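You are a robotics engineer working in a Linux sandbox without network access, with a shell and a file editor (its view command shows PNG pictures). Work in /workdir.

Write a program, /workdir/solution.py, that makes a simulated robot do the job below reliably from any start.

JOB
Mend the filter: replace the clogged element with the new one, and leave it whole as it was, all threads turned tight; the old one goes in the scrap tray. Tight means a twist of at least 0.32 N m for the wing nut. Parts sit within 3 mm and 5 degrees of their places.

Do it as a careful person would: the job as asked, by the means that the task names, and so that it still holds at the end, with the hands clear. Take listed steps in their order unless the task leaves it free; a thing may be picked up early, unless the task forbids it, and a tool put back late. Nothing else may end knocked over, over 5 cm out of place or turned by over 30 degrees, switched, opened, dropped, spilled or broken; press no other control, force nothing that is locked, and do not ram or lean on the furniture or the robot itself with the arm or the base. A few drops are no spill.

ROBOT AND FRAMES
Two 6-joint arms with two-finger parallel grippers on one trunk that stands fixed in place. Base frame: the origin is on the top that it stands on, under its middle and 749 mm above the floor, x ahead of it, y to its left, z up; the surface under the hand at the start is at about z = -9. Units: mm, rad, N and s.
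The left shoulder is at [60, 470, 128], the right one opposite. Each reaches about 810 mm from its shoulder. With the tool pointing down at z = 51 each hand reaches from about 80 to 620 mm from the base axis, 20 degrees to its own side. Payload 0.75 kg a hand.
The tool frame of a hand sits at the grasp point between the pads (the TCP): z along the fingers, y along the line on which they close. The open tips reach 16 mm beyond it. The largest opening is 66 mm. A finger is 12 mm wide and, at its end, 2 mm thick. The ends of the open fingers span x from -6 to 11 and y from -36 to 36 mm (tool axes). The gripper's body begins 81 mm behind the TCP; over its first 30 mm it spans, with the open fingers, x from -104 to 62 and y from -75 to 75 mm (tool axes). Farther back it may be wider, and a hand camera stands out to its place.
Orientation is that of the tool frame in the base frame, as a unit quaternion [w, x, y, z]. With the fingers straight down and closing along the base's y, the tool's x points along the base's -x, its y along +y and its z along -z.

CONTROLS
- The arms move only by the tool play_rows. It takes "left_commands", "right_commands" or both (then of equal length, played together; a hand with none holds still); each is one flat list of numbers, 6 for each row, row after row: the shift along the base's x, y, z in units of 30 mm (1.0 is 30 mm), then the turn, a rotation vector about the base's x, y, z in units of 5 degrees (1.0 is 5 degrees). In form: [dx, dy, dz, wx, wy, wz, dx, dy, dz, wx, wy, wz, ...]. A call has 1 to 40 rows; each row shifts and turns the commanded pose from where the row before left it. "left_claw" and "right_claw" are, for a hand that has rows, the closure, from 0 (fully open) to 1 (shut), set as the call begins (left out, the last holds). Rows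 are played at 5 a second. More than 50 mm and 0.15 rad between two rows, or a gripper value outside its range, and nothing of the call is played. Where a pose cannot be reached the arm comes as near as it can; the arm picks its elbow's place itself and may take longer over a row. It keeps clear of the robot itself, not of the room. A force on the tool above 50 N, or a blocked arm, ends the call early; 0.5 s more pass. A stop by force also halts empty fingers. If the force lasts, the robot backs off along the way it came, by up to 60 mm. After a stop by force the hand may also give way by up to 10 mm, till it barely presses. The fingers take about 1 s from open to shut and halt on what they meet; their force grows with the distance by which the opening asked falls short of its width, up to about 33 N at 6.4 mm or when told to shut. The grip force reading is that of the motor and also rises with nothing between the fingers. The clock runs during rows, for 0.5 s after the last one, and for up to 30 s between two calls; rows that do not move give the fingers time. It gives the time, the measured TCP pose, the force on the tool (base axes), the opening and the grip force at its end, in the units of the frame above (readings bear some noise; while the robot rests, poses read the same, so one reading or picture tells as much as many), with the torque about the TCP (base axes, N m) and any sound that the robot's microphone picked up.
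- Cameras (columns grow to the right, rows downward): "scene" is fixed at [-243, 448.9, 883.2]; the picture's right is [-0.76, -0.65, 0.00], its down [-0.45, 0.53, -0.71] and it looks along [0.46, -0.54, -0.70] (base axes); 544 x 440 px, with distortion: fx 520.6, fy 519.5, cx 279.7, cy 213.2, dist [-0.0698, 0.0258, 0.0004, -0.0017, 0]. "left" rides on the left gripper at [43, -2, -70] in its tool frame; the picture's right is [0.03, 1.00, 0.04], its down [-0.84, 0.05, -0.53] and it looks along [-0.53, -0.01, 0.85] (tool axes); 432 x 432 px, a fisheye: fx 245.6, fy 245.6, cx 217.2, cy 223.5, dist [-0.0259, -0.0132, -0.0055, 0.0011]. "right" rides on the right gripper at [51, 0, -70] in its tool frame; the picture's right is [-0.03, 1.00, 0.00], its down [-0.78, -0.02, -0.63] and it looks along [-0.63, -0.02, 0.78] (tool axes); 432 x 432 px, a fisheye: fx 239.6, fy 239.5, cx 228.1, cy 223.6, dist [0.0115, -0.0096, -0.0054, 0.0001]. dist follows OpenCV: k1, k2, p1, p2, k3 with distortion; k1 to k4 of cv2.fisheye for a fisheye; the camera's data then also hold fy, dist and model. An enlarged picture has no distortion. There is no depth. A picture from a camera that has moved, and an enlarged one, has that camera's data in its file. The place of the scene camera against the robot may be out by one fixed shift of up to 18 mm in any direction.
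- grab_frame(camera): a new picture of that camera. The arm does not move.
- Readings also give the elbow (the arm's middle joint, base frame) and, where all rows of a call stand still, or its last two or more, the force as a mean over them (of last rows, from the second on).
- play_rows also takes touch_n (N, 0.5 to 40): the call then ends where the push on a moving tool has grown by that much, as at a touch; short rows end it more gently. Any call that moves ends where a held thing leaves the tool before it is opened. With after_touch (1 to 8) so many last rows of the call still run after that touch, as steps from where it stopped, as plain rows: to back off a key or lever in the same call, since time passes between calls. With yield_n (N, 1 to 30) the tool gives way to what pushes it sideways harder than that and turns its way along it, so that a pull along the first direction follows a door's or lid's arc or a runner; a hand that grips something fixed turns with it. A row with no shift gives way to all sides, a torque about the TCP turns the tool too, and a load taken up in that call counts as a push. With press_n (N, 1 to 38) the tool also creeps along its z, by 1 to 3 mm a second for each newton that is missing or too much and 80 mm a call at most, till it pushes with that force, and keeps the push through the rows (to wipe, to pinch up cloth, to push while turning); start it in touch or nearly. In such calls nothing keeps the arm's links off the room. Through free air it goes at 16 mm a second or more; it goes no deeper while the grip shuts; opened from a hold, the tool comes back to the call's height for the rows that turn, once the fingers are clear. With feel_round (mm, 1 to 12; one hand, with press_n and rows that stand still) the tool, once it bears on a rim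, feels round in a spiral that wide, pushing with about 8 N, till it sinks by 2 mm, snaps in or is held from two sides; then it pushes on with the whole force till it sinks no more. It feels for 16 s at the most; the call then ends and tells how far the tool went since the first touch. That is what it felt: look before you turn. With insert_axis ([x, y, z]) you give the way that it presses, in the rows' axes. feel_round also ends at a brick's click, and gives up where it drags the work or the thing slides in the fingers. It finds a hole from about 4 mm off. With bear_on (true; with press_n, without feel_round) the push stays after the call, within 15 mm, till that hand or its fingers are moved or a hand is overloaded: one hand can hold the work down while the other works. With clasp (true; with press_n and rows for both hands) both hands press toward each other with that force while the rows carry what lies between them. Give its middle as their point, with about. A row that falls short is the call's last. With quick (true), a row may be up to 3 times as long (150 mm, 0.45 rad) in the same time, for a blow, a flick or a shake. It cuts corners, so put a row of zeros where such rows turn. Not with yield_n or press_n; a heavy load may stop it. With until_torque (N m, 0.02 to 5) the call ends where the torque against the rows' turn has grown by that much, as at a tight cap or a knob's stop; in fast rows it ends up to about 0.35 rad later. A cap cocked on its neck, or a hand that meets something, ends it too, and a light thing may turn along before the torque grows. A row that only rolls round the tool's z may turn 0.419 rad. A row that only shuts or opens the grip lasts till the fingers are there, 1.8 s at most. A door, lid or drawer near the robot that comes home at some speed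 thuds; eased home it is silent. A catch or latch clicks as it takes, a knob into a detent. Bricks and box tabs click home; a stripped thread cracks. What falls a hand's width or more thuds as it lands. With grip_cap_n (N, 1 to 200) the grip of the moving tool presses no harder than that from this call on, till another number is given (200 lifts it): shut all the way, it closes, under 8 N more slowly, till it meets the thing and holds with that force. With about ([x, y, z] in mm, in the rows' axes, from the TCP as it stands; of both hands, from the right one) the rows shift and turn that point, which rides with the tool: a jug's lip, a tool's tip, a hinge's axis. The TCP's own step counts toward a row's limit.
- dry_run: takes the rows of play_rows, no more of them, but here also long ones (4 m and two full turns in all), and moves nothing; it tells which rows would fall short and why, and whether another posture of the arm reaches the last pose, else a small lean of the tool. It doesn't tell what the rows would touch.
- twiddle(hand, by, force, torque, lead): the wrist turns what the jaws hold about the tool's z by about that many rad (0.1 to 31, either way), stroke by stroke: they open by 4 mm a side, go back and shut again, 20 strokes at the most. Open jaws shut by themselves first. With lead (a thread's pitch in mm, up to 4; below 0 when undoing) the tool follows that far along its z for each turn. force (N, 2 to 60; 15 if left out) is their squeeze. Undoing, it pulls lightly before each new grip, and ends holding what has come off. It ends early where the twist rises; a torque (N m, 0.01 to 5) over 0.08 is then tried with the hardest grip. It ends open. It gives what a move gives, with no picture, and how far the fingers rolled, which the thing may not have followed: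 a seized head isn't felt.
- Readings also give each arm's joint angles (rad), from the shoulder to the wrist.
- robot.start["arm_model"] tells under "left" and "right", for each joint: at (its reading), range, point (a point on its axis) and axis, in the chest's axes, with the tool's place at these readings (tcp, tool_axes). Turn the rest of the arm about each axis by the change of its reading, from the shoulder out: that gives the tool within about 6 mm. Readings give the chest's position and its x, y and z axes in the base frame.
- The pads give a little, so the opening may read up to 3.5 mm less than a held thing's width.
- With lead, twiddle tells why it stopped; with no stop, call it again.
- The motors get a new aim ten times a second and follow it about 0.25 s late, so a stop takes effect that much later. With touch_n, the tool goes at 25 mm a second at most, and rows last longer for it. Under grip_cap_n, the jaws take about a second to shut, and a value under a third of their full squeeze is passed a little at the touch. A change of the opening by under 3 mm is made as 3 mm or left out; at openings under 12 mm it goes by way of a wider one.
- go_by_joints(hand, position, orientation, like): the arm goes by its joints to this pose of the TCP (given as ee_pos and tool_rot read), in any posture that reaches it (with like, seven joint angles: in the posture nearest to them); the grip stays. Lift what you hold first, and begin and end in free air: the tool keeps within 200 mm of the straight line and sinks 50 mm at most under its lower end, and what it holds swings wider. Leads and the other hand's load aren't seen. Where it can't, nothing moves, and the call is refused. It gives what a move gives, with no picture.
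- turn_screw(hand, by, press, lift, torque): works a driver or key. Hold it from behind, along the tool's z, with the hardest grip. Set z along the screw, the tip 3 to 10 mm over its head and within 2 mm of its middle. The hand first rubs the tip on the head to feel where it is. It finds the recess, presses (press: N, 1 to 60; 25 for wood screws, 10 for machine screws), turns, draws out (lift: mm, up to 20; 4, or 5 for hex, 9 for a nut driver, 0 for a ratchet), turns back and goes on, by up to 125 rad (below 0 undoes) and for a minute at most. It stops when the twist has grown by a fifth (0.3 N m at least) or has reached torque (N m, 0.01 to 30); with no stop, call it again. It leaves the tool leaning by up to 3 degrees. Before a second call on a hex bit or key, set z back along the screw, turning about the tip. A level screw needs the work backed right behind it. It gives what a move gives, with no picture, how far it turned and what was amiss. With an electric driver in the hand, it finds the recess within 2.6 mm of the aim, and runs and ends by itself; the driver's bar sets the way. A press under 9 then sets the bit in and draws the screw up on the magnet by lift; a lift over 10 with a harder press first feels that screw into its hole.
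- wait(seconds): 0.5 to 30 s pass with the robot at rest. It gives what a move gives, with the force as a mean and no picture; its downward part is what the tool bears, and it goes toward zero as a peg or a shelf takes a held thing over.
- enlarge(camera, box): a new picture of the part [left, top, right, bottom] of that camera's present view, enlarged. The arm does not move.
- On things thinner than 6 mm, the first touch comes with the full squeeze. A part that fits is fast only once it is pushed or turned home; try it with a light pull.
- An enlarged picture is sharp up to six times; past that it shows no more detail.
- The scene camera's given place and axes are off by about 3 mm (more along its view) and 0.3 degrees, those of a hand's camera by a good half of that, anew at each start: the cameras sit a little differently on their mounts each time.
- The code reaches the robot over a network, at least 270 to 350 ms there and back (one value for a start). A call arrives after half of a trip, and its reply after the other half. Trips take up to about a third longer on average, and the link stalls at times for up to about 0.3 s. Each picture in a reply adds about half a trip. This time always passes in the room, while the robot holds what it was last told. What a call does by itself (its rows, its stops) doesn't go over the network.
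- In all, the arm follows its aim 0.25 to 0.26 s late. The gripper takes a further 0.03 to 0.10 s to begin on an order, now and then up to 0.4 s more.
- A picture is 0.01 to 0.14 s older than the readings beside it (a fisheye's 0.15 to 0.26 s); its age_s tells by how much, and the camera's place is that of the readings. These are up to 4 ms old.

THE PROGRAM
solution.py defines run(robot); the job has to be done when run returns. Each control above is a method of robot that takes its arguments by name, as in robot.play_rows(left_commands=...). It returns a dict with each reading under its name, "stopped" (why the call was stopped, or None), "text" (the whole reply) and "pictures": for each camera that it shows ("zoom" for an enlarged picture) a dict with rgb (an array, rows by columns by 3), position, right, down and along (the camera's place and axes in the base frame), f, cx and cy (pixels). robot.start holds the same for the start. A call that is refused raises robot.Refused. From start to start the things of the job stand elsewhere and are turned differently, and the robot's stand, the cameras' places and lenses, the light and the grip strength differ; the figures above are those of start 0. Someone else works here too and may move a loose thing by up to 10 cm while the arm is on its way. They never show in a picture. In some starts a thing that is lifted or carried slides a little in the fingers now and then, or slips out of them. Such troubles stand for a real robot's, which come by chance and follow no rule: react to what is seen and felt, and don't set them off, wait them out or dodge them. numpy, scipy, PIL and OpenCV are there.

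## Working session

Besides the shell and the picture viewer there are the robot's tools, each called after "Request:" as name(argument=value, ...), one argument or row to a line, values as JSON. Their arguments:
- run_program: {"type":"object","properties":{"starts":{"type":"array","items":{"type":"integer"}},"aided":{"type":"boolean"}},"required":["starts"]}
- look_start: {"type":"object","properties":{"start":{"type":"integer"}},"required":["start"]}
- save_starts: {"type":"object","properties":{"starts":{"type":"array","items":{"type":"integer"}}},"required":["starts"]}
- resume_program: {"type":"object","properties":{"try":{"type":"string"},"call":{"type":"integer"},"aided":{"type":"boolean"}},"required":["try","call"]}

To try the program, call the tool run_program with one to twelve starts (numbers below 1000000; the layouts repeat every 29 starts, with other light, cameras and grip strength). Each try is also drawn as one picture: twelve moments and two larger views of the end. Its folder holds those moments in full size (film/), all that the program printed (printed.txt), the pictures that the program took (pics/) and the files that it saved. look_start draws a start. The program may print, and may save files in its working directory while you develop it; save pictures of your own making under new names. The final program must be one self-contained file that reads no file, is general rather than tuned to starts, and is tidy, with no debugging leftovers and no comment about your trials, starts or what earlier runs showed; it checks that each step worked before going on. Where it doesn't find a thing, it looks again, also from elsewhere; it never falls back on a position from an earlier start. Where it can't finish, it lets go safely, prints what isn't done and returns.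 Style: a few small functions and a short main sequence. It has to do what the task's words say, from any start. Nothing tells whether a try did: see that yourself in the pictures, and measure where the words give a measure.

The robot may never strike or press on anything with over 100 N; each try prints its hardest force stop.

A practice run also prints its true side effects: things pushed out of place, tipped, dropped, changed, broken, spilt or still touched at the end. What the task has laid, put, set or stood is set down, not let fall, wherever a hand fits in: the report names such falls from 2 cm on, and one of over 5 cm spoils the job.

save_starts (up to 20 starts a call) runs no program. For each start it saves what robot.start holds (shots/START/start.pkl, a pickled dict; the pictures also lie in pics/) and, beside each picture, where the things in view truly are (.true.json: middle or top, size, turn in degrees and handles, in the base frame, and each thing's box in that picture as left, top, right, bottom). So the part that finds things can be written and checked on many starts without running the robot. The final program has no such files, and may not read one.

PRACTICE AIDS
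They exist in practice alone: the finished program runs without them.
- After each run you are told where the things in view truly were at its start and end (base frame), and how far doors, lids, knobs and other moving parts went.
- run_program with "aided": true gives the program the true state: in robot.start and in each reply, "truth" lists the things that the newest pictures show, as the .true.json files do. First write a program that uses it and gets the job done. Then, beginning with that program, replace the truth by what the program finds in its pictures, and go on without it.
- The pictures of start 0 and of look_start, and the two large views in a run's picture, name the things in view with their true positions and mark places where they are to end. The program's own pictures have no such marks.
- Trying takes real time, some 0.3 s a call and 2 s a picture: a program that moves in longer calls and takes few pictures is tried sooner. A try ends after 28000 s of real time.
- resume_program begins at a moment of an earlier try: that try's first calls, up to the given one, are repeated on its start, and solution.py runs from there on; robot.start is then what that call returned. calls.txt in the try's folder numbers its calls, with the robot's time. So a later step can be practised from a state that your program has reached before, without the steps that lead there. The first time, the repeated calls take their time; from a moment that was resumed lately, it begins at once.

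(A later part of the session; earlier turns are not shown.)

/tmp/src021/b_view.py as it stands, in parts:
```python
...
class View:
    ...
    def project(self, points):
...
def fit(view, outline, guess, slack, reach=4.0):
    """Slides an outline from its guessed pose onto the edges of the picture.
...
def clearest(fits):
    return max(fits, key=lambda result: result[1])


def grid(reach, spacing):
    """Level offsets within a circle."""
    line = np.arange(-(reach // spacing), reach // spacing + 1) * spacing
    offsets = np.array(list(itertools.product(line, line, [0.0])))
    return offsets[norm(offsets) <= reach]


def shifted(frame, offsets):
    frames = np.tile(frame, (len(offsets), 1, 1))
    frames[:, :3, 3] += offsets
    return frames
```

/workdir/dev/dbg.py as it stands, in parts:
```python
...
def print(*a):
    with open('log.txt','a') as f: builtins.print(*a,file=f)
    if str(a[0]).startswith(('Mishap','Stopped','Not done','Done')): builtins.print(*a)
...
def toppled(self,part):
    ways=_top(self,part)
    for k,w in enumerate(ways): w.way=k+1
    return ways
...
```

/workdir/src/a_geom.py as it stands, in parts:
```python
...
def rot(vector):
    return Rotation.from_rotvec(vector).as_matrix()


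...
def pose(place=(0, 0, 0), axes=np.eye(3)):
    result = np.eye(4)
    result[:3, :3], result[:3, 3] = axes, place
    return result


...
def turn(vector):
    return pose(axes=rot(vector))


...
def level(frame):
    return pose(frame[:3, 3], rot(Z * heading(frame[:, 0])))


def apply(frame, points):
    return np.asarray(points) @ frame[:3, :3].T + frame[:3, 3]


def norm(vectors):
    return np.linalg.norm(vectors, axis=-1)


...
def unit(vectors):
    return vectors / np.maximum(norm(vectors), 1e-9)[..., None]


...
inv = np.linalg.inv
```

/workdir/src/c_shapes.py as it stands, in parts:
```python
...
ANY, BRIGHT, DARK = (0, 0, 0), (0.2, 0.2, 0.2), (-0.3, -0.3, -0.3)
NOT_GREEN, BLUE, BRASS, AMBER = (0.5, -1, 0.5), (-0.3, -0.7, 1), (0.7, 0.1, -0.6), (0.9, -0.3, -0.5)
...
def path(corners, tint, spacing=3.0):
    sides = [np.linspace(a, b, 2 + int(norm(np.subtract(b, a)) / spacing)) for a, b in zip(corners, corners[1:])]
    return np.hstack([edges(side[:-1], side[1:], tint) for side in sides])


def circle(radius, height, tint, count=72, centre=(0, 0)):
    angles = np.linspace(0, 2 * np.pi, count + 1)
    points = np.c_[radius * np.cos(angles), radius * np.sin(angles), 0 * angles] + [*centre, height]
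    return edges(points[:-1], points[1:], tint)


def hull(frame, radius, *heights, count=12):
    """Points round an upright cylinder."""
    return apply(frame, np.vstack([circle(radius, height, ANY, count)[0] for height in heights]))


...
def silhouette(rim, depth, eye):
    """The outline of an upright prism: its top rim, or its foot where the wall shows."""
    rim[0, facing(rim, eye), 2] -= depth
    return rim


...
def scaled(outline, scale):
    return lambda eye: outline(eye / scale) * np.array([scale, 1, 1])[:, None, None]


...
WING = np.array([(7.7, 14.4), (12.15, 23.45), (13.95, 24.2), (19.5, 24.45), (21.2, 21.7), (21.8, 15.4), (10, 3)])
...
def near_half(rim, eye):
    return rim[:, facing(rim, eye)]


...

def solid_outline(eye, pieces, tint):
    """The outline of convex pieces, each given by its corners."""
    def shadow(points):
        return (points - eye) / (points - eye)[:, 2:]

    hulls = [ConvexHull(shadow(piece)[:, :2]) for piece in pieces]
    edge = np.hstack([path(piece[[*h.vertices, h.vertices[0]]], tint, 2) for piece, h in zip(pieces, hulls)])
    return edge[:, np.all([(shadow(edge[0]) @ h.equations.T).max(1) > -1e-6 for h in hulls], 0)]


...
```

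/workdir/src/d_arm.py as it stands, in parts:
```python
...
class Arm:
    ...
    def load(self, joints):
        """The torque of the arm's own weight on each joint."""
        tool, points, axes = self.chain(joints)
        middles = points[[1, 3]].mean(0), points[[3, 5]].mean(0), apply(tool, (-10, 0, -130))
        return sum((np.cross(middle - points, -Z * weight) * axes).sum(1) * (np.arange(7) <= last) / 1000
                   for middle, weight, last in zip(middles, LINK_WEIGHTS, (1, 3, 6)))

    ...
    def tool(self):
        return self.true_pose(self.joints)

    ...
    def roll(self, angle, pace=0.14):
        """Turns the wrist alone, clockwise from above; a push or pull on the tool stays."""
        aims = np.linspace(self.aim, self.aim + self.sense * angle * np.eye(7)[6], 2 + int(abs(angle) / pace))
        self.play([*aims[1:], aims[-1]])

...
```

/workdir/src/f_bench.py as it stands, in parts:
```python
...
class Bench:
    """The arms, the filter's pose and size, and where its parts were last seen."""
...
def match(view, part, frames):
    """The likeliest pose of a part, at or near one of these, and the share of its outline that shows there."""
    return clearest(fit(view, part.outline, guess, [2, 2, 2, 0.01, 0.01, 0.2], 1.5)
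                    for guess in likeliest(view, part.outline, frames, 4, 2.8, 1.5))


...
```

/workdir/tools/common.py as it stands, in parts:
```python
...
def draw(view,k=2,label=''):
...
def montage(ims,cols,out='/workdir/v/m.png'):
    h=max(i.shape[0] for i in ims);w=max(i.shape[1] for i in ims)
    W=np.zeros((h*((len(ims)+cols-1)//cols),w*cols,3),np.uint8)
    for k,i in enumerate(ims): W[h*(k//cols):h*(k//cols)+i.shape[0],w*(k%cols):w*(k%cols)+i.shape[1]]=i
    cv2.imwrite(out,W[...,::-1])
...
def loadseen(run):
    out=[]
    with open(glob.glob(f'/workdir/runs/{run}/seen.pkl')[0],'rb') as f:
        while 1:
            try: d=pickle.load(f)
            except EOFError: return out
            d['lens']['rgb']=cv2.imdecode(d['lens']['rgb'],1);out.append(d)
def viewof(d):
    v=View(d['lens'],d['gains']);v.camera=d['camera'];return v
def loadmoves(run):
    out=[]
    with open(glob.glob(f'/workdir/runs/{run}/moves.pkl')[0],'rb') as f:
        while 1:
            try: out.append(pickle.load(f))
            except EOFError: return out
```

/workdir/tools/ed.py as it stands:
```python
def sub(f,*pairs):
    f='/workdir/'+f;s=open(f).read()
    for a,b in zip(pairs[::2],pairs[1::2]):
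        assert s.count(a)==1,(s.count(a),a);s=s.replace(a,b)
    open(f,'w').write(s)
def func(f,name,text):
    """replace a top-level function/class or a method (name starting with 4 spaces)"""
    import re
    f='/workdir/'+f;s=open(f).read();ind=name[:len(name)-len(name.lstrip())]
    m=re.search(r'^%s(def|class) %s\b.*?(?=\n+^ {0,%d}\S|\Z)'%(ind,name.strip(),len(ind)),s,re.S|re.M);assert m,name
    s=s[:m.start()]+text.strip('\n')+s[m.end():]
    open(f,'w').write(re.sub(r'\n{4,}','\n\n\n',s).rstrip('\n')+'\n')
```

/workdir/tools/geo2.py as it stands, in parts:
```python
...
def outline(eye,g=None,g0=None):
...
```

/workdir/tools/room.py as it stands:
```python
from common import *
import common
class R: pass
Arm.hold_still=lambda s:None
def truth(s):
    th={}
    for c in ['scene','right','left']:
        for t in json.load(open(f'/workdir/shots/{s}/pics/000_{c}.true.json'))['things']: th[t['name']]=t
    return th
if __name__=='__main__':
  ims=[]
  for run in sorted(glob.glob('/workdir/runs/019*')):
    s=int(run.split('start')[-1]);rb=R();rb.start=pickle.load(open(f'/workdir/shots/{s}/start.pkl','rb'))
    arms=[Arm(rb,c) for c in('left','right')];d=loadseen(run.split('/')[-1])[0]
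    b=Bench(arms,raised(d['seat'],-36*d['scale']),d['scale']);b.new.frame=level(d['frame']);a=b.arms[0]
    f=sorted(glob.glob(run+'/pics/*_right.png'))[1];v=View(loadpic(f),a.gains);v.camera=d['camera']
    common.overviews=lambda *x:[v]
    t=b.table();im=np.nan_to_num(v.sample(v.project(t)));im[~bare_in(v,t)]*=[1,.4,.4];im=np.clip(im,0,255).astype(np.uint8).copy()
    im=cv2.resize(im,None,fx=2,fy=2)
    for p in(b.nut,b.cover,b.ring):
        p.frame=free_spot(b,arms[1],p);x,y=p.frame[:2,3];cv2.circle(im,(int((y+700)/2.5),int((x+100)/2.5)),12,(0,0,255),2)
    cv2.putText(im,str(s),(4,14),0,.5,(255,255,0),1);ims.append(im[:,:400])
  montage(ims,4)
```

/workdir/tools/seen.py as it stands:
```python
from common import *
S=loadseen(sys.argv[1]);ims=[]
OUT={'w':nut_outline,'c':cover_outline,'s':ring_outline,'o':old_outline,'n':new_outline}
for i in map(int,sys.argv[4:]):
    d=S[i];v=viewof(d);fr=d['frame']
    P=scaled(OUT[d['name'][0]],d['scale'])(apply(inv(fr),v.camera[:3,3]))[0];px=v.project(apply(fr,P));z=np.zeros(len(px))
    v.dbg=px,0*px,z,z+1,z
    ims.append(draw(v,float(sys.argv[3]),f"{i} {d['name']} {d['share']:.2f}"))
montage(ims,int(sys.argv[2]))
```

```bash
cd /workdir; for d in runs/01[3-9]* runs/02*; do if [ -f $d/log.txt ]; then n=$(grep -c "left the tool" $d/log.txt); if [ $n -gt 0 ]; then echo "== $d"; grep -B4 "TEXT.*left the tool" $d/log.txt | grep -E "TEXT|shut|plan|see" | cut -c1-150; fi; fi; done; ls runs | wc -l; ls runs | tr '\n' ' '
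```

```text
== runs/013_start16
    see27 old element 0.39 d [-14.2   0.   -3.5] seat [-14.2   0.   -3.5] tilt [ 0.1 -0.4] hand [ 62.  -14.9  97.1]
    see28 old element 0.41 d [-2.7 -2.2 -4.5] seat [-2.7 -2.2 -4.5] tilt [ 0.6 -0.3] hand [42.9 -3.6 79.4]
  shut t1043 [ 0.4 -0.6  0.3] q7 -0.02 lag -0.006 Fz 1.9 T -0.12 w 57.5
TEXT 1047.7 left heard: thud stopped in row 14 (left hand): the held thing left the tool; the commanded pose is now the measured one
== runs/017_start16
    see32 old element 0.75 d [-0.2  0.   0.8] seat [-0.   0.6 -0.1] tilt [ 0.1 -0.5] hand [ 65.2  -2.4 110.9]
    see33 old element 0.66 d [-0.4 -0.1  1. ] seat [-0.5  0.5  0.9] tilt [ 0.2 -0.4] hand [36.3 -0.7 69.3]
  shut t705 [ 0.2 -0.3  1.4] q7 -0.01 lag -0.002 Fz -0.1 T -0.05 w 57.5
TEXT 709.4 left heard: thud stopped in row 15 (left hand): the held thing left the tool; the commanded pose is now the measured one
== runs/017_start2
    see10 wing nut 0.76 d [-0.2  0.1  0.4] seat [-2.1 -0.3  6.2] tilt [ 0.6 -0.1] hand [-1.1  0.  22.3]
    see11 wing nut 0.75 d [ 0.3 -0.1  0.8] seat [-1.7 -0.4  7. ] tilt [ 0.6 -0.2] hand [-1.9 -0.  23.7]
TEXT 289.6 right stopped in row 3 (right hand): the held thing left the tool; the commanded pose is now the measured one
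    see24 wing nut 0.76 d [ 0.2 -0.2 -0. ] seat [-1.5 -0.1  8.8] tilt [-0.4  0.4] hand [ 0.   0.2 21.7]
    see25 wing nut 0.79 d [-0.2  0.1  0.1] seat [-1.7  0.   9. ] tilt [-0.4  0.3] hand [-0.5  0.3 23.4]
TEXT 603.6 right stopped in row 3 (right hand): the held thing left the tool; the commanded pose is now the measured one
    see26 wing nut 0.97 d [ 1.8 -0.   0.2] seat [0.1 0.  9.1] tilt [0.4 0.4] hand [ 1.6 -1.2 66. ]
plan wing nut right lean 0.00 cost 0.00 [303.  -62.  140.8] [ 135.  -140.    -9.6]
    see27 wing nut 0.89 d [ 0.  -0.1  9.2] seat [ 0.  -0.1  9.2] tilt [0.4 0.6] hand [ 2.6  1.1 61.7]
TEXT 660.4 right stopped in row 14 (right hand): the held thing left the tool; the commanded pose is now the measured one
    see28 wing nut 0.97 d [-0.1 -0.2  0. ] seat [-0.1 -0.3  9.2] tilt [0.3 0.3] hand [ 5.6  1.3 65.8]
plan wing nut right lean 0.00 cost 0.00 [302.7 -62.3 140.9] [ 135.  -140.    -9.6]
    see29 wing nut 0.85 d [-0.4 -0.   9.1] seat [-0.4 -0.   9.1] tilt [0.4 0.5] hand [ 5.8  1.3 61.2]
TEXT 709.9 right stopped in row 14 (right hand): the held thing left the tool; the commanded pose is now the measured one
== runs/017_start3
    see16 cover 0.96 d [-0.2 -0.1  0.4] seat [-0.2 -0.1  0.4] tilt [0.1 0. ] hand [ 3.2  0.5 89.4]
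    see17 cover 0.97 d [0.1 0.5 0.2] seat [-0.1  0.4  0.6] tilt [ 0.  -0.1] hand [ 4.5  0.1 39.4]
  shut t342 [ 0.6  0.1 -0.4] q7 -0.02 lag 0.002 Fz 5.0 T 0.03 w 57.8
TEXT 344.8 right stopped in row 7 (right hand): the held thing left the tool; the commanded pose is now the measured one
== runs/019_start10
    see26 old element 0.86 d [-0.8 -0.4 -0.5] seat [-0.8 -0.4 -0.5] tilt [ 0.2 -0.2] hand [ 67.9   0.8 102.9]
    see27 old element 0.82 d [-0.2  0.3  0.4] seat [-1.  -0.  -0.1] tilt [ 0.2 -0.4] hand [42.2  0.6 66.4]
  shut t556 [ 0.7  0.4 -0. ] q7 -0.00 lag -0.005 Fz 4.6 T -0.04 w 54.1
TEXT 559.0 left stopped in row 8 (left hand): the held thing left the tool; the commanded pose is now the measured one
== runs/019_start2
    see28 old element 0.88 d [-1.1  0.5 -0.4] seat [-1.1  0.5 -0.4] tilt [ 0.3 -0.1] hand [ 44.7  -0.7 118.1]
    see29 old element 0.86 d [-0.4  0.2  0.3] seat [-1.5  0.7 -0.1] tilt [ 0.2 -0.1] hand [31.2  0.5 79.3]
  shut t611 [ 0.7 -0.7 -0.9] q7 -0.00 lag -0.007 Fz 1.2 T 0.03 w 60.0
TEXT 613.9 left stopped in row 8 (left hand): the held thing left the tool; the commanded pose is now the measured one
    see46 cover 0.87 d [ 0.5 -0.6 -0.4] seat [ -88.1 -203.  -124.5] tilt [0.1 0.1] hand [ 2.1 -1.9 88.3]
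    see47 cover 0.93 d [-0.4  1.   0.5] seat [ -88.5 -202.1 -124. ] tilt [0.2 0.2] hand [ 3.5  1.6 38.5]
  shut t982 [-0.2  0.1 -0.1] q7 -0.04 lag -0.002 Fz 0.7 T -0.08 w 59.0
TEXT 991.5 right stopped in row 15 (right hand): the held thing left the tool; the commanded pose is now the measured one
== runs/019_start8
    see26 old element 0.90 d [-0.2 -0.3 -0.6] seat [-0.2 -0.3 -0.6] tilt [0.  0.1] hand [ 51.8  -0.4 110.5]
    see27 old element 0.80 d [-0.4 -0.4 -0.3] seat [-0.6 -0.7 -0.9] tilt [0.1 0.2] hand [34.  -0.4 74.5]
  shut t562 [-0.8  0.8 -0.2] q7 0.10 lag 0.011 Fz 3.3 T -0.07 w 55.4
TEXT 565.1 right stopped in row 8 (right hand): the held thing left the tool; the commanded pose is now the measured one
== runs/021_start15
    see57 cover 0.97 d [ 1.1  3.2 -2.5] seat [  72.6 -367.5 -121.5] tilt [0.6 0.4] hand [ 2.3  3.9 89.2]
    see58 cover 0.98 d [ 0.2  0.8 -0.8] seat [  72.7 -366.7 -122.3] tilt [0.7 0.4] hand [ 3.   0.7 39.2]
  shut t964 [ 1.2 -0.2  1.6] q7 0.03 lag -0.009 Fz 0.1 T -0.04 w 55.1
TEXT 967.3 right stopped in row 10 (right hand): the held thing left the tool; the commanded pose is now the measured one
== runs/021_start2
    see16 wing nut 0.82 d [-1.  -0.   0.4] seat [-0.9 -1.3  9.6] tilt [0.6 0.3] hand [-5.8 -0.7 20. ]
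    see17 wing nut 0.79 d [-0.7  0.2 -0.6] seat [ 1.1 -2.7 18.6] tilt [-1.5  1. ] hand [ 1.2 -0.  17.1]
TEXT 401.6 right heard: thud stopped in row 10 (right hand): the held thing left the tool; the commanded pose is now the measured one
== runs/023_start2
    see8 wing nut 0.88 d [ 0.9 -0.6 -1. ] seat [-164.4  -75.6 -140.4] tilt [0.2 0.3] hand [ 1.6 -1.3 94.9]
    see9 wing nut 0.93 d [-0.5  0.1  1.1] seat [-164.9  -75.5 -139.3] tilt [0.1 0.2] hand [ 1.   0.9 47.8]
  shut t756 [-0.1  0.7  0.6] q7 -0.34 lag -0.000 Fz -0.8 T -0.08 w 15.9
TEXT 758.5 right stopped in row 4 (right hand): the held thing left the tool; the commanded pose is now the measured one
== runs/027_start18
    see35 new element~ 0.75 d [-1.1  0.7  1.5] seat [ 148.9 -559.7   -4.3] tilt [-0.7  0.5] hand [  5.8   0.  109.5]
    see36 new element~ 0.69 d [ 0.4 -0.6  0.3] seat [ 149.3 -560.2   -4.1] tilt [-1.4  1.2] hand [ 3.4  0.6 78. ]
  shut t796 [-0.2  0.7 -1.7] q7 0.45 lag 0.001 Fz 1.9 T -0.04 w 52.5
TEXT 799.6 right heard: thud stopped in row 13 (right hand): the held thing left the tool; the commanded pose is now the measured one
63
003_start0 004_start0 005_start0 006_start0 006_start13 006_start18 006_start28 006_start5 006_start9 007_start10 007_start16 008_start0 008_start13 009_start16 010_start16 011_start16 012_start16 013_start16 014_start16 014_start28 014_start5 014_start9 015_start28 016_start16 016_start28 017_start16 017_start2 017_start28 017_start3 018_start2 018_start28 019_start0 019_start1 019_start10 019_start11 019_start16 019_start2 019_start4 019_start5 019_start6 019_start7 019_start8 019_start9 021_start12 021_start13 021_start14 021_start15 021_start17 021_start18 021_start19 021_start2 021_start20 021_start21 021_start22 021_start23 022_start2 023_start2 024_start22 025_start22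 026_start22 027_start18 027_start5 027_start9 
```

```bash
cd /workdir && grep -E "see(26|29|38|41|50|53|62|65|78|81|90|93|102|105|114|117|130|133|135) " runs/027_start5/log.txt | cut -c1-100; python3 - <<'E'
import sys
sys.path.insert(0,'/workdir/tools')
open('/workdir/tools/seen.py','w').write('''from common import *
S=loadseen(sys.argv[1]);ims=[]
for i in map(int,sys.argv[4:]):
    d=S[i];v=viewof(d);fr=d['frame']
    P=partof(d).outline(apply(inv(fr),v.camera[:3,3]))[0];px=v.project(apply(fr,P));z=np.zeros(len(px))
    v.dbg=px,0*px,z,z+1,z
    ims.append(draw(v,float(sys.argv[3]),f"{i} {d['name']} {d['share']:.2f}"))
montage(ims,int(sys.argv[2]))
''')
open('/workdir/tools/common.py','a').write('''def partof(d,way=None):
    b=Bench([],d.get('base',pose()),d['scale']);p=[p for p in b.parts if p.name==d['name']][0]
    return [p,*b.toppled(p)][d.get('way',0) if way is None else way]
''')
E
cd tools; python3 -B - <<'E'
from common import *
ims=[]
for run,idx in (('027_start5',(41,65,93,117,135,132)),('027_start9',(48,51)),('027_start18',(30,33,35,36))):
  S=loadseen(run)
  for i in idx:
    d=S[i];v=viewof(d);fr,sh=fit(v,partof(d).outline,d['frame'],[2,2,2,.01,.01,.2],1.5)
    ims.append(draw(v,.9,f"{i} {d['name']} {sh:.2f}"))
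montage(ims,4)
E
```

```text
    see26 sight ring 0.18 d [ 9.2  2.6 -2. ] seat [212.7 336.2 -96. ] tilt [-0.1 -0.3] hand [-198.9 
    see29 sight ring 0.18 d [-3.7  3.8  2.5] seat [199.8 337.4 -91.5] tilt [-0.  -0.1] hand [  5.6  
    see38 sight ring 0.86 d [ 5.3  4.1 -3.6] seat [208.7 337.7 -97.5] tilt [ 0.9 -0.3] hand [-196.4 
    see41 sight ring 0.82 d [ 3.8  2.1 -3.9] seat [207.3 335.7 -97.8] tilt [ 0.3 -0.1] hand [ -2.1  
    see50 sight ring 0.17 d [17.4  6.2  0.5] seat [220.8 339.8 -93.5] tilt [-0.1 -0. ] hand [-204.7 
    see53 sight ring 0.19 d [3.4 3.  4.5] seat [206.9 336.6 -89.5] tilt [0.2 0.2] hand [ -1.3   5.2 
    see62 sight ring 0.96 d [ 6.2  2.6 -4.1] seat [209.7 336.2 -98.1] tilt [ 0.9 -0.2] hand [-194.9 
    see65 sight ring 0.97 d [ 4.8  1.6 -3.9] seat [208.2 335.2 -97.9] tilt [ 0.5 -0.1] hand [ -4.5  
    see78 cover 0.25 d [10.1  5.1  1.2] seat [ 238.6  608.7 -118.8] tilt [-0.6  0.3] hand [-78.8 352
    see81 cover 0.11 d [-4.4 -1.5  0.1] seat [ 224.   602.1 -119.8] tilt [-0. -0.] hand [  6.   -0.5
    see90 cover 0.55 d [7.5 5.6 0.8] seat [ 236.   609.2 -119.2] tilt [-0.3 -0.8] hand [-69.8 352.9 
    see93 cover 0.80 d [ 5.3  3.5 -2.4] seat [ 233.8  607.1 -122.4] tilt [-3.9 -1.2] hand [ -5.5   1
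    see102 cover 0.22 d [15.3  5.1 -1. ] seat [ 243.8  608.7 -121. ] tilt [ 0.4 -0.2] hand [-82.6 35
    see105 cover 0.13 d [ 5.3 -5.3  1. ] seat [ 233.8  598.3 -118.9] tilt [-0.1 -0. ] hand [ -4.   -
    see114 cover 0.98 d [ 1.9  4.1 -0.5] seat [ 230.4  607.8 -120.5] tilt [ 0.1 -0.2] hand [-66.3 34
    see117 cover 0.97 d [ 0.1  3.3 -4.8] seat [ 228.6  606.9 -124.7] tilt [ 0.4 -0.2] hand [  0.2   
    see130 wing nut 0.23 d [ 0.4 -2.9  1.4] seat [ 163.8  320.8 -131.1] tilt [-0.2  0.1] hand [-163.
    see133 wing nut 0.16 d [ 3.5 -3.5 -1.1] seat [ 167.   320.2 -133.7] tilt [ 0.1 -0.1] hand [ -2.9
    see135 wing nut~~ 0.70 d [ 3.1  1.5 -3.2] seat [166.6 325.1  -3.2] tilt [-1.   0.9] hand [ -0.7 
```

View /workdir/v/m.png

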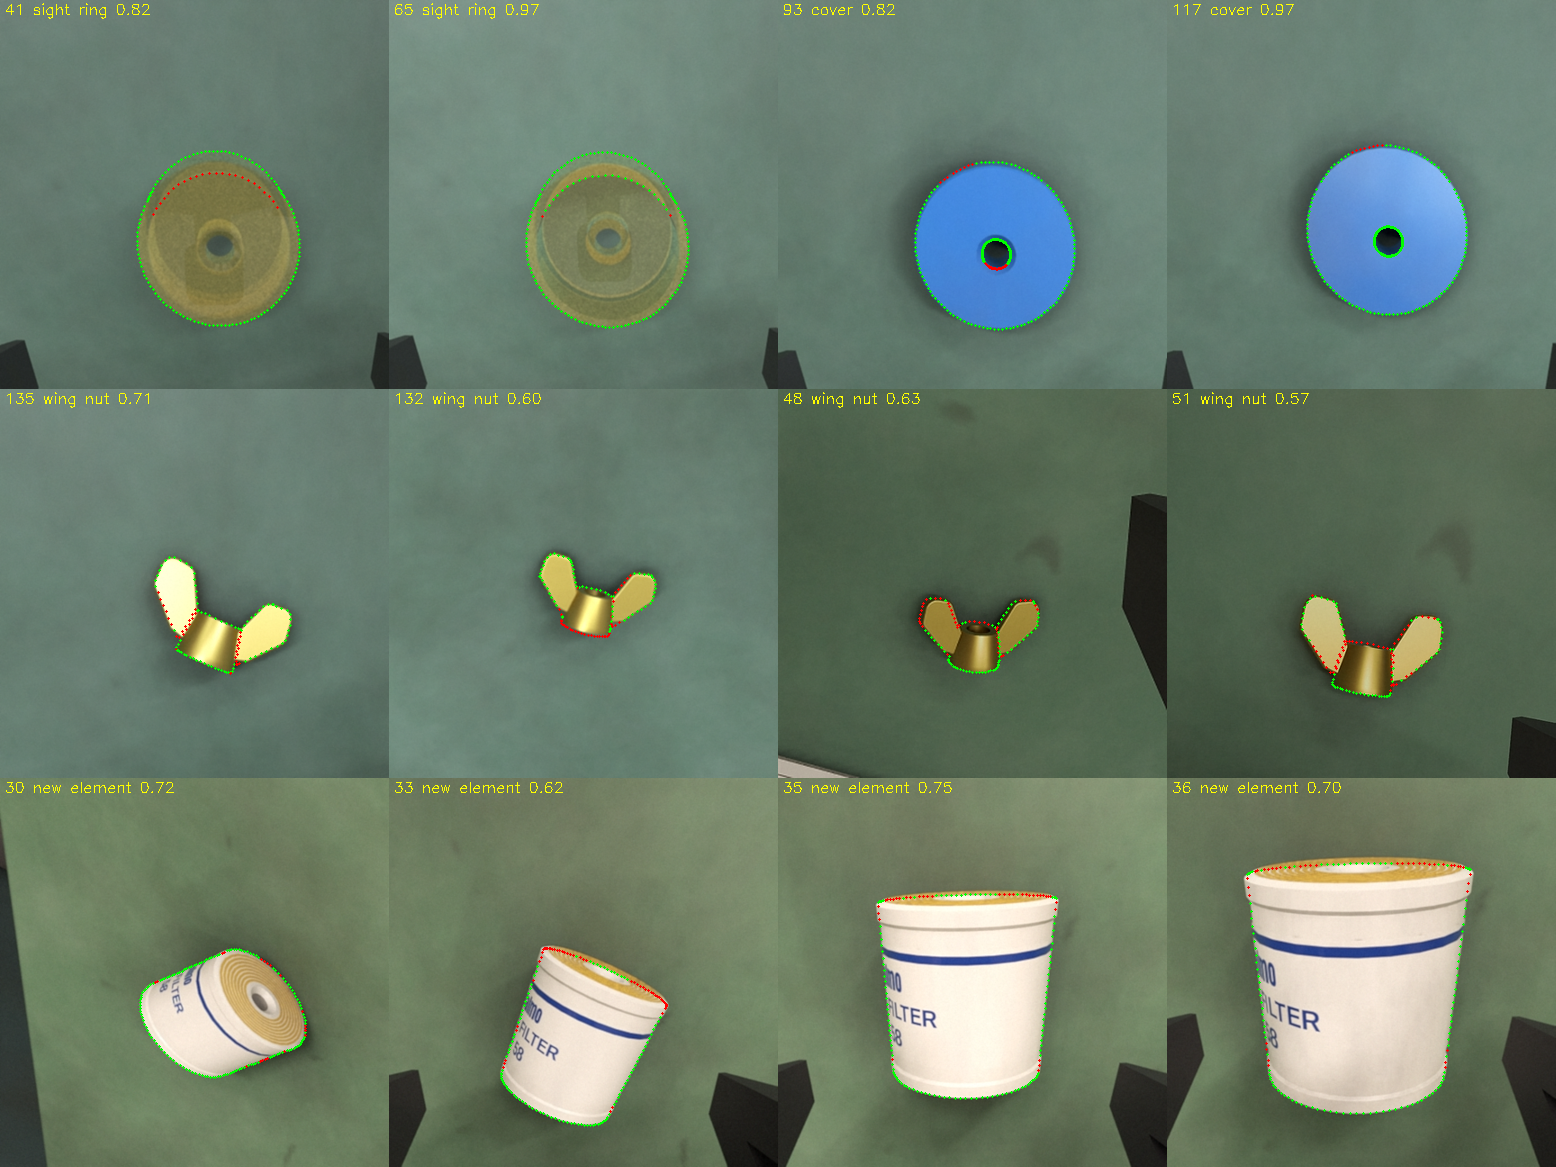

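```bash
cd /workdir/tools && python3 -B - <<'E'
from common import *
for r in sorted(glob.glob('/workdir/runs/019_*')+glob.glob('/workdir/runs/021_*')):
    run=os.path.basename(r);M=loadmoves(run);Q=np.array([m['q'] for m in M]);lean=np.array([np.arccos(min(1,-m['tool'][2,2])) for m in M]);k=Q[:,5].argmin()
    err=np.array([norm((m['tool']-m['target'])[:3,3]) if m['target'] is not None and m['free'] else 0 for m in M]);e=err.argmax()
    print(run,'j6min %.2f lean %.2f'%(Q[k,5],lean[k]),M[k]['names'][2:],'j6max %.2f j5 %.2f j4max %.2f j7 %.2f leanmax %.2f'%(Q[:,5].max(),np.abs(Q[:,4]).max(),Q[:,3].max(),np.abs(Q[:,6]).max(),lean.max()),'err %.0f'%err[e],M[e]['names'][1:3],'T',M[-1]['t'])
E
```

```text
019_start0 j6min 0.40 lean 0.41 ['pick', 'shift'] j6max 1.92 j5 0.34 j4max 2.53 j7 2.77 leanmax 0.78 err 5 ['settle', 'sight_filter'] T 1259.2
019_start1 j6min 0.74 lean 0.40 ['pick', 'shift'] j6max 1.94 j5 0.23 j4max 2.50 j7 1.73 leanmax 0.49 err 6 ['travel', 'bring'] T 1507.9
019_start10 j6min 0.04 lean 0.67 ['place', 'shift'] j6max 1.93 j5 0.29 j4max 2.54 j7 2.86 leanmax 0.70 err 7 ['settle', 'sight_filter'] T 1499.4
019_start11 j6min 0.29 lean 0.51 ['let_go', 'place'] j6max 1.92 j5 0.24 j4max 2.47 j7 2.84 leanmax 0.52 err 5 ['settle', 'sight_filter'] T 1457.3
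019_start16 j6min 0.14 lean 0.60 ['place', 'shift'] j6max 1.92 j5 0.27 j4max 2.51 j7 2.87 leanmax 0.61 err 7 ['travel', 'relocate'] T 1915.5
019_start2 j6min 0.51 lean 0.39 ['let_go', 'place'] j6max 1.94 j5 0.14 j4max 2.41 j7 1.66 leanmax 0.41 err 6 ['travel', 'pick'] T 1686.3
019_start4 j6min 0.59 lean 0.32 ['let_go', 'place'] j6max 1.94 j5 0.18 j4max 2.52 j7 2.82 leanmax 0.42 err 4 ['settle', 'sight_filter'] T 1320.4
019_start5 j6min 0.77 lean 0.00 ['place', 'shift'] j6max 1.92 j5 0.10 j4max 2.42 j7 1.95 leanmax 0.34 err 4 ['travel', 'pick'] T 1376.5
019_start6 j6min 0.60 lean 0.24 ['place', 'shift'] j6max 1.92 j5 0.11 j4max 2.56 j7 1.64 leanmax 0.35 err 5 ['travel', 'pick'] T 1346.2
019_start7 j6min 0.75 lean 0.02 ['place', 'shift'] j6max 1.93 j5 0.04 j4max 2.47 j7 2.77 leanmax 0.35 err 7 ['travel', 'bring'] T 1790.5
019_start8 j6min 0.53 lean 0.49 ['pick', 'shift'] j6max 1.96 j5 0.31 j4max 2.50 j7 2.20 leanmax 0.66 err 8 ['settle', 'sight_filter'] T 1576.9
019_start9 j6min 0.38 lean 0.50 ['let_go', 'place'] j6max 1.96 j5 0.26 j4max 2.57 j7 2.82 leanmax 0.61 err 5 ['settle', 'sight_filter'] T 1439.3
021_start12 j6min 0.23 lean 0.64 ['pick', 'shift'] j6max 2.11 j5 0.19 j4max 2.53 j7 2.82 leanmax 0.68 err 5 ['settle', 'sight_filter'] T 1401.4
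021_start13 j6min 0.67 lean 0.24 ['let_go', 'place'] j6max 2.11 j5 0.04 j4max 2.44 j7 2.80 leanmax 0.35 err 6 ['settle', 'grip_nut'] T 1494.1
021_start14 j6min 0.71 lean 0.02 ['place', 'shift'] j6max 2.15 j5 0.09 j4max 2.47 j7 2.84 leanmax 0.35 err 4 ['travel', 'bring'] T 1697.6
021_start15 j6min 0.43 lean 0.40 ['place', 'shift'] j6max 2.13 j5 0.12 j4max 2.57 j7 2.40 leanmax 0.41 err 4 ['settle', 'sight_filter'] T 1727.7
021_start17 j6min 0.69 lean 0.17 ['place', 'shift'] j6max 2.09 j5 0.03 j4max 2.52 j7 2.78 leanmax 0.35 err 5 ['travel', 'bring'] T 1515.2
021_start18 j6min 0.64 lean 0.26 ['place', 'shift'] j6max 2.09 j5 0.04 j4max 2.41 j7 2.76 leanmax 0.35 err 5 ['travel', 'pick'] T 1726.8
021_start19 j6min 0.41 lean 0.41 ['let_go', 'place'] j6max 2.14 j5 0.09 j4max 2.55 j7 2.78 leanmax 0.42 err 4 ['settle', 'sight_filter'] T 1549.5
021_start2 j6min 1.09 lean 0.01 ['free_hands', 'persist'] j6max 2.15 j5 0.09 j4max 2.08 j7 2.05 leanmax 0.35 err 7 ['travel', 'relocate'] T 1332.6
021_start20 j6min 0.19 lean 0.59 ['let_go', 'place'] j6max 2.16 j5 0.18 j4max 2.59 j7 2.83 leanmax 0.60 err 5 ['settle', 'sight_filter'] T 1469.8
021_start21 j6min 0.07 lean 0.67 ['let_go', 'place'] j6max 2.13 j5 0.14 j4max 2.50 j7 2.73 leanmax 0.67 err 4 ['travel', 'bring'] T 1453.2
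021_start22 j6min 0.77 lean 0.01 ['place', 'shift'] j6max 2.15 j5 0.06 j4max 2.57 j7 2.93 leanmax 0.35 err 8 ['travel', 'bring'] T 1622.9
021_start23 j6min 0.65 lean 0.24 ['pick', 'shift'] j6max 2.12 j5 0.08 j4max 2.51 j7 2.05 leanmax 0.35 err 6 ['settle', 'grip_nut'] T 2480.4
```

```bash
cd /workdir; cd tools; python3 -B - <<'E'
from common import *
st=pickle.load(open('/workdir/shots/0/start.pkl','rb'))
for s in ('left',):
  m=st['arm_model'][s]
  for k in m: print(k,np.array(m[k]).tolist())
  P=np.array(m['point']);print(norm(P[3]-P[1]),norm(P[5]-P[3]),norm(np.array(m['tcp'])-P[5]))
def bend(tool,sh):
    w=apply(tool,(0,0,-200))-sh;up=unit(np.cross(np.cross(w,Z),w))
    fore=w/2-up*np.sqrt(max(306**2-w@w/4,0))
    return np.arccos(unit(fore)@tool[:3,2])
for run in ('019_start10','021_start21','019_start0','027_start5'):
    M=loadmoves(run);d=np.array([(bend(m['tool'],np.array([60,470*(1 if m['side']=='left' else -1),128])),abs(m['q'][5])) for m in M]);print(run,np.percentile(d[:,0]-d[:,1],[0,5,50,95,100]),d[d[:,1].argmin()])
E
cat sum.py; cat vp.py
```

```text
at [0.00541, -0.3173, 0.0, 1.53135, -0.00122, 1.94709, 0.00401]
range [[-3.05433, 3.05433], [-1.81514, 1.22173], [0.0, 0.0], [0.03491, 3.10669], [-3.05433, 3.05433], [-1.8326, 2.19911], [-3.05433, 3.05433]]
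point [[60.0, 470.0, -48.0], [60.0, 470.0, 0.0], [60.0, 470.0, 0.0], [23.0, 470.2, 303.6], [210.4, 469.2, 373.5], [304.1, 468.7, 408.4], [302.0, 468.8, 303.7]]
axis [[0.0, 0.0, -1.0], [0.0054, 1.0, 0.0], [0.0, 0.0, 0.0], [0.0054, 1.0, 0.0], [-0.937, 0.005, -0.3493], [0.005, 1.0, 0.0011], [0.0195, -0.0012, 0.9998]]
slides [False, False, False, False, False, False, False]
tcp [300.2, 468.9, 208.7]
tool_axes [[-0.9998, 0.0002, 0.0187], [0.0002, 1.0, 0.0012], [-0.0187, 0.0012, -0.9998]]
305.8463666614335 300.0041666377319 199.73817862391755
019_start10 [-0.04 -0.01 -0.    0.02  0.02] [0.07 0.04]
021_start21 [-0.04 -0.01 -0.    0.01  0.03] [0.1  0.07]
019_start0 [-0.04  0.03  0.04  0.06  0.06] [0.46 0.4 ]
027_start5 [-0.04 -0.01  0.    0.02  0.02] [0.14 0.16]
import json,pickle,glob
import numpy as np
for s in range(40):
    th={}
    for c in ['scene','right','left']:
        for t in json.load(open(f'shots/{s}/pics/000_{c}.true.json'))['things']: th[t['name']]=t
    d=pickle.load(open(f'shots/{s}/start.pkl','rb'))
    g=lambda n:[int(x) for x in th[n].get('centre',th[n].get('top'))[:2]] if n in th else None
    w=th['wing nut'];c=th['filter cover']
    print(s,'F',g('filter cover'),'N',g('new element'),'T',g('scrap tray'),'L',g('leaflet'),th.get('leaflet',{}).get('yaw'),'D',c['size'][0],'z',th['new element']['foot_top_z'][0],'gap',w['foot_top_z'][0]-c['foot_top_z'][1],'sh',d['arm_model']['right']['point'][1][:2],d['chest position'][2],'R',np.round(d['right_ee_pos']), 'dT',int(np.hypot(*(np.array(g('scrap tray'))-d['arm_model']['right']['point'][1][:2]))))
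from room import *
mast=np.vstack([hull(pose(),27,z,z+30) for z in range(0,700,60)])
for s in range(29):
    rb=R();rb.start=pickle.load(open(f'/workdir/shots/{s}/start.pkl','rb'));T=truth(s);base=pose([*T['filter cover']['centre'][:2],T['new element']['foot_top_z'][0]]);out=[]
    top=np.vstack([hull(base,24,150,170),hull(base,32,100,140)])
    for c in('left','right'):
        a=Arm(rb,c);r=[]
        for offset,yaw,lean in VIEWPOINTS:
            t=viewpoint(a,base[:3,3]+a.hand(base[:3,3])[:3,:3]@DOWN@offset,yaw,lean);v=View(rb.start['pictures'][c]);v.camera=t@a.mount
            px=v.project(apply(base,[(0,0,0),(0,0,130)]));r.append([np.arccos(-t[2,2]-1e-9),clearance(t,mast),clearance(t,top),px[0,1],px[1,1]])
        r=np.array(r);out.append('lean %.2f mast %3.0f top %3.0f rows %3.0f..%3.0f'%(r[:,0].max(),r[:,1].min(),r[:,2].min(),r[:,3].min(),r[:,4].max()))
    print(s,base[:2,3],*out,sep=' | ')
```

```bash
cd /workdir/tools && python3 -B - <<'E'
from common import *
ims=[]
for run in ('021_start12','021_start17','021_start20','021_start22'):
  S=loadseen(run)
  for nm,k in (('old element',0),('new element',0)):
    d=[d for d in S if d['name']==nm][k];ims.append(draw(viewof(d),.7,run))
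montage(ims,4)
E
```

```text
(no output)
```

View /workdir/v/m.png

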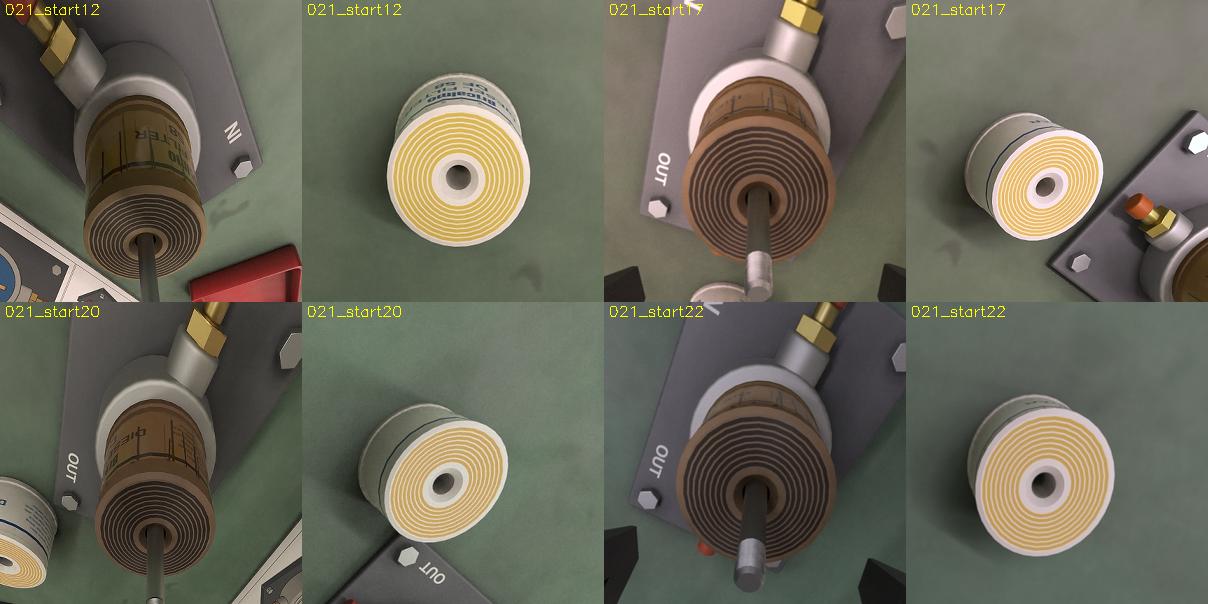

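```bash
cd /workdir && cp -r src /tmp/src027 && python3 -B - <<'E'
import sys
sys.path.insert(0,'/workdir/tools')
from ed import *
s=open('src/c_shapes.py').read()
s=s[:s.index('def solid_outline')]+'''def cover_underside(eye):
    return np.hstack([silhouette(circle(29, 14, BLUE, 120), 8.9, eye), circle(5.1, 12.7, DARK, 60),
                      circle(6.4, 14, DARK, 60)])


def side_outline(eye, pieces, tint):
    """The outline of convex pieces, each given by its corners, for an eye on the side of +x."""
    def shadow(points):
        return np.roll(points - eye, -1, 1) / (points - eye)[:, :1]

    hulls = [ConvexHull(shadow(piece)[:, :2]) for piece in pieces]
    edge = np.hstack([path(piece[[*h.vertices, h.vertices[0]]], tint, 2) for piece, h in zip(pieces, hulls)])
    return edge[:, np.all([(shadow(edge[0]) @ h.equations.T).max(1) > -1e-6 for h in hulls], 0)]


def nut_side(eye):
    wings = [np.array([(x, way * y, z) for y, z in WING for x in (-1.85, 1.85)]) for way in (-1, 1)]
    hub = np.vstack([hull(pose(), 9.5, 0, 2, count=24), hull(pose(), 7.3, 13.4, count=24)])
    return side_outline(eye, [hub, *wings], BRASS)


def drum_side(eye, length, tint):
    return side_outline(eye, [hull(pose(), 28.7, 0, length, count=48)], tint)


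def element_side(eye):
    """The stripe tells the top from the foot."""
    stripe = np.hstack([circle(28.5, 40, DARK, 120), circle(28.5, 43, BRIGHT, 120)])
    return np.hstack([drum_side(eye, 57.5, AMBER), near_half(stripe, eye)])


def lying(outline, pivot, height=29.0, angle=np.pi / 2):
    """A side outline for the thing toppled toward -x, with this point of its axis so high over the origin."""
    body = pose(Z * height, rot(-Y * angle)) @ pose(-Z * pivot)

    def turned(eye):
        points, tangents, tints = outline(apply(inv(body), eye))
        return np.array([apply(body, points), tangents @ body[:3, :3].T, tints])
    return turned
'''
open('src/c_shapes.py','w').write(s)
E
cd tools; cat > side1.py <<'E'
from common import *
def load(L):
    D=[]
    for run,idx in L:
        S=loadseen(run);D+=[S[i] for i in idx]
    return D
D=load((('027_start5',(135,132)),('027_start9',(48,51))));V=[viewof(d) for d in D]
G=dict(r0=9.5,z1=1.5,r2=7.3,z2=13.4,y6=8.,z6=2.,t=1.85,y5=21.8,z5=15.4,z0=0,y0=6.)
def o(i,eye,g):
    W=np.vstack([(g['y0'],11),WING[1:5],(g['y5'],g['z5']),(g['y6'],g['z6'])])
    wings=[np.array([(x,w*y,z) for y,z in W for x in(-g['t'],g['t'])]) for w in(-1,1)]
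    hub=np.vstack([hull(pose(),g['r0'],g['z0'],g['z1'],count=24),hull(pose(),g['r2'],g['z2'],count=24)])
    return scaled(lying(lambda e:side_outline(e,[hub,*wings],BRASS),17.5,5.3,1.8),D[i]['scale'])(eye)
class P: pass
def best(v,out,guess):
    p=P();p.outline=out;R=[]
    for a in(0,np.pi):
        fr=shifted(level(guess)@turn(Z*a),grid(16,2));R.append(match(v,p,np.vstack([fr@turn(Z*y) for y in np.arange(-12,13)*np.pi/24])))
    print([round(r[1],2) for r in R],end=' ');return clearest(R)
F=[best(V[i],lambda e:o(i,e,G),D[i]['frame'])[0] for i in range(4)]
def score(g):
    s=0
    for i in range(4):
        fit(V[i],lambda e:o(i,e,g),F[i],[2,2,2,.02,.02,.2],.7);px,n,of,c,st=V[i].dbg;s+=np.mean(c*np.exp(-(of-st)**2/1.5))
    return s/4
b=score(G)
for step in(.6,.3,.15):
    for k in 'z6 y0 r0 z1 r2 z2 t y5 z5 z0'.split():
        for sg in(1,-1):
            while (s:=score({**G,k:G[k]+sg*step}))>b+.001: b=s;G[k]+=sg*step
    print(b,{k:round(v,2) for k,v in G.items()})
ims=[]
for i in range(4):
    fr,sh=fit(V[i],lambda e:o(i,e,G),F[i],[2,2,2,.01,.01,.2],1.5);ims.append(draw(V[i],.9,'%.2f z %.1f'%(sh,(fr-D[i]['base'])[2,3])))
for d in load((('027_start18',(30,33,36)),('027_start9',(27,)))):
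    v=viewof(d);out=scaled(lying(element_side,29),d['scale']);fr=best(v,out,d['frame'])[0]
    fr,sh=fit(v,out,fr,[2,2,2,.01,.01,.2],1.5);ims.append(draw(v,.9,'%.2f z %.1f'%(sh,(fr-d['base'])[2,3])))
montage(ims,4)
E
python3 -B side1.py
```

```text
[np.float64(0.82), np.float64(0.19)] [np.float64(0.72), np.float64(0.3)] [np.float64(0.62), np.float64(0.25)] [np.float64(0.71), np.float64(0.26)] 0.7255059498193608 {'r0': 9.5, 'z1': 1.5, 'r2': 7.3, 'z2': 13.4, 'y6': 8.0, 'z6': 0.2, 't': 1.85, 'y5': 21.8, 'z5': 15.4, 'z0': 0, 'y0': 6.0}
0.7461585408104262 {'r0': 9.2, 'z1': 1.5, 'r2': 6.7, 'z2': 13.1, 'y6': 8.0, 'z6': 0.2, 't': 1.85, 'y5': 21.8, 'z5': 15.4, 'z0': 0, 'y0': 6.0}
0.7553469410721839 {'r0': 9.35, 'z1': 1.5, 'r2': 6.85, 'z2': 13.1, 'y6': 8.0, 'z6': 0.05, 't': 1.85, 'y5': 21.8, 'z5': 15.25, 'z0': 0, 'y0': 6.0}
[np.float64(0.79), np.float64(0.51)] [np.float64(0.48), np.float64(0.57)] [np.float64(0.41), np.float64(0.48)] [np.float64(0.81), np.float64(0.48)] 
```

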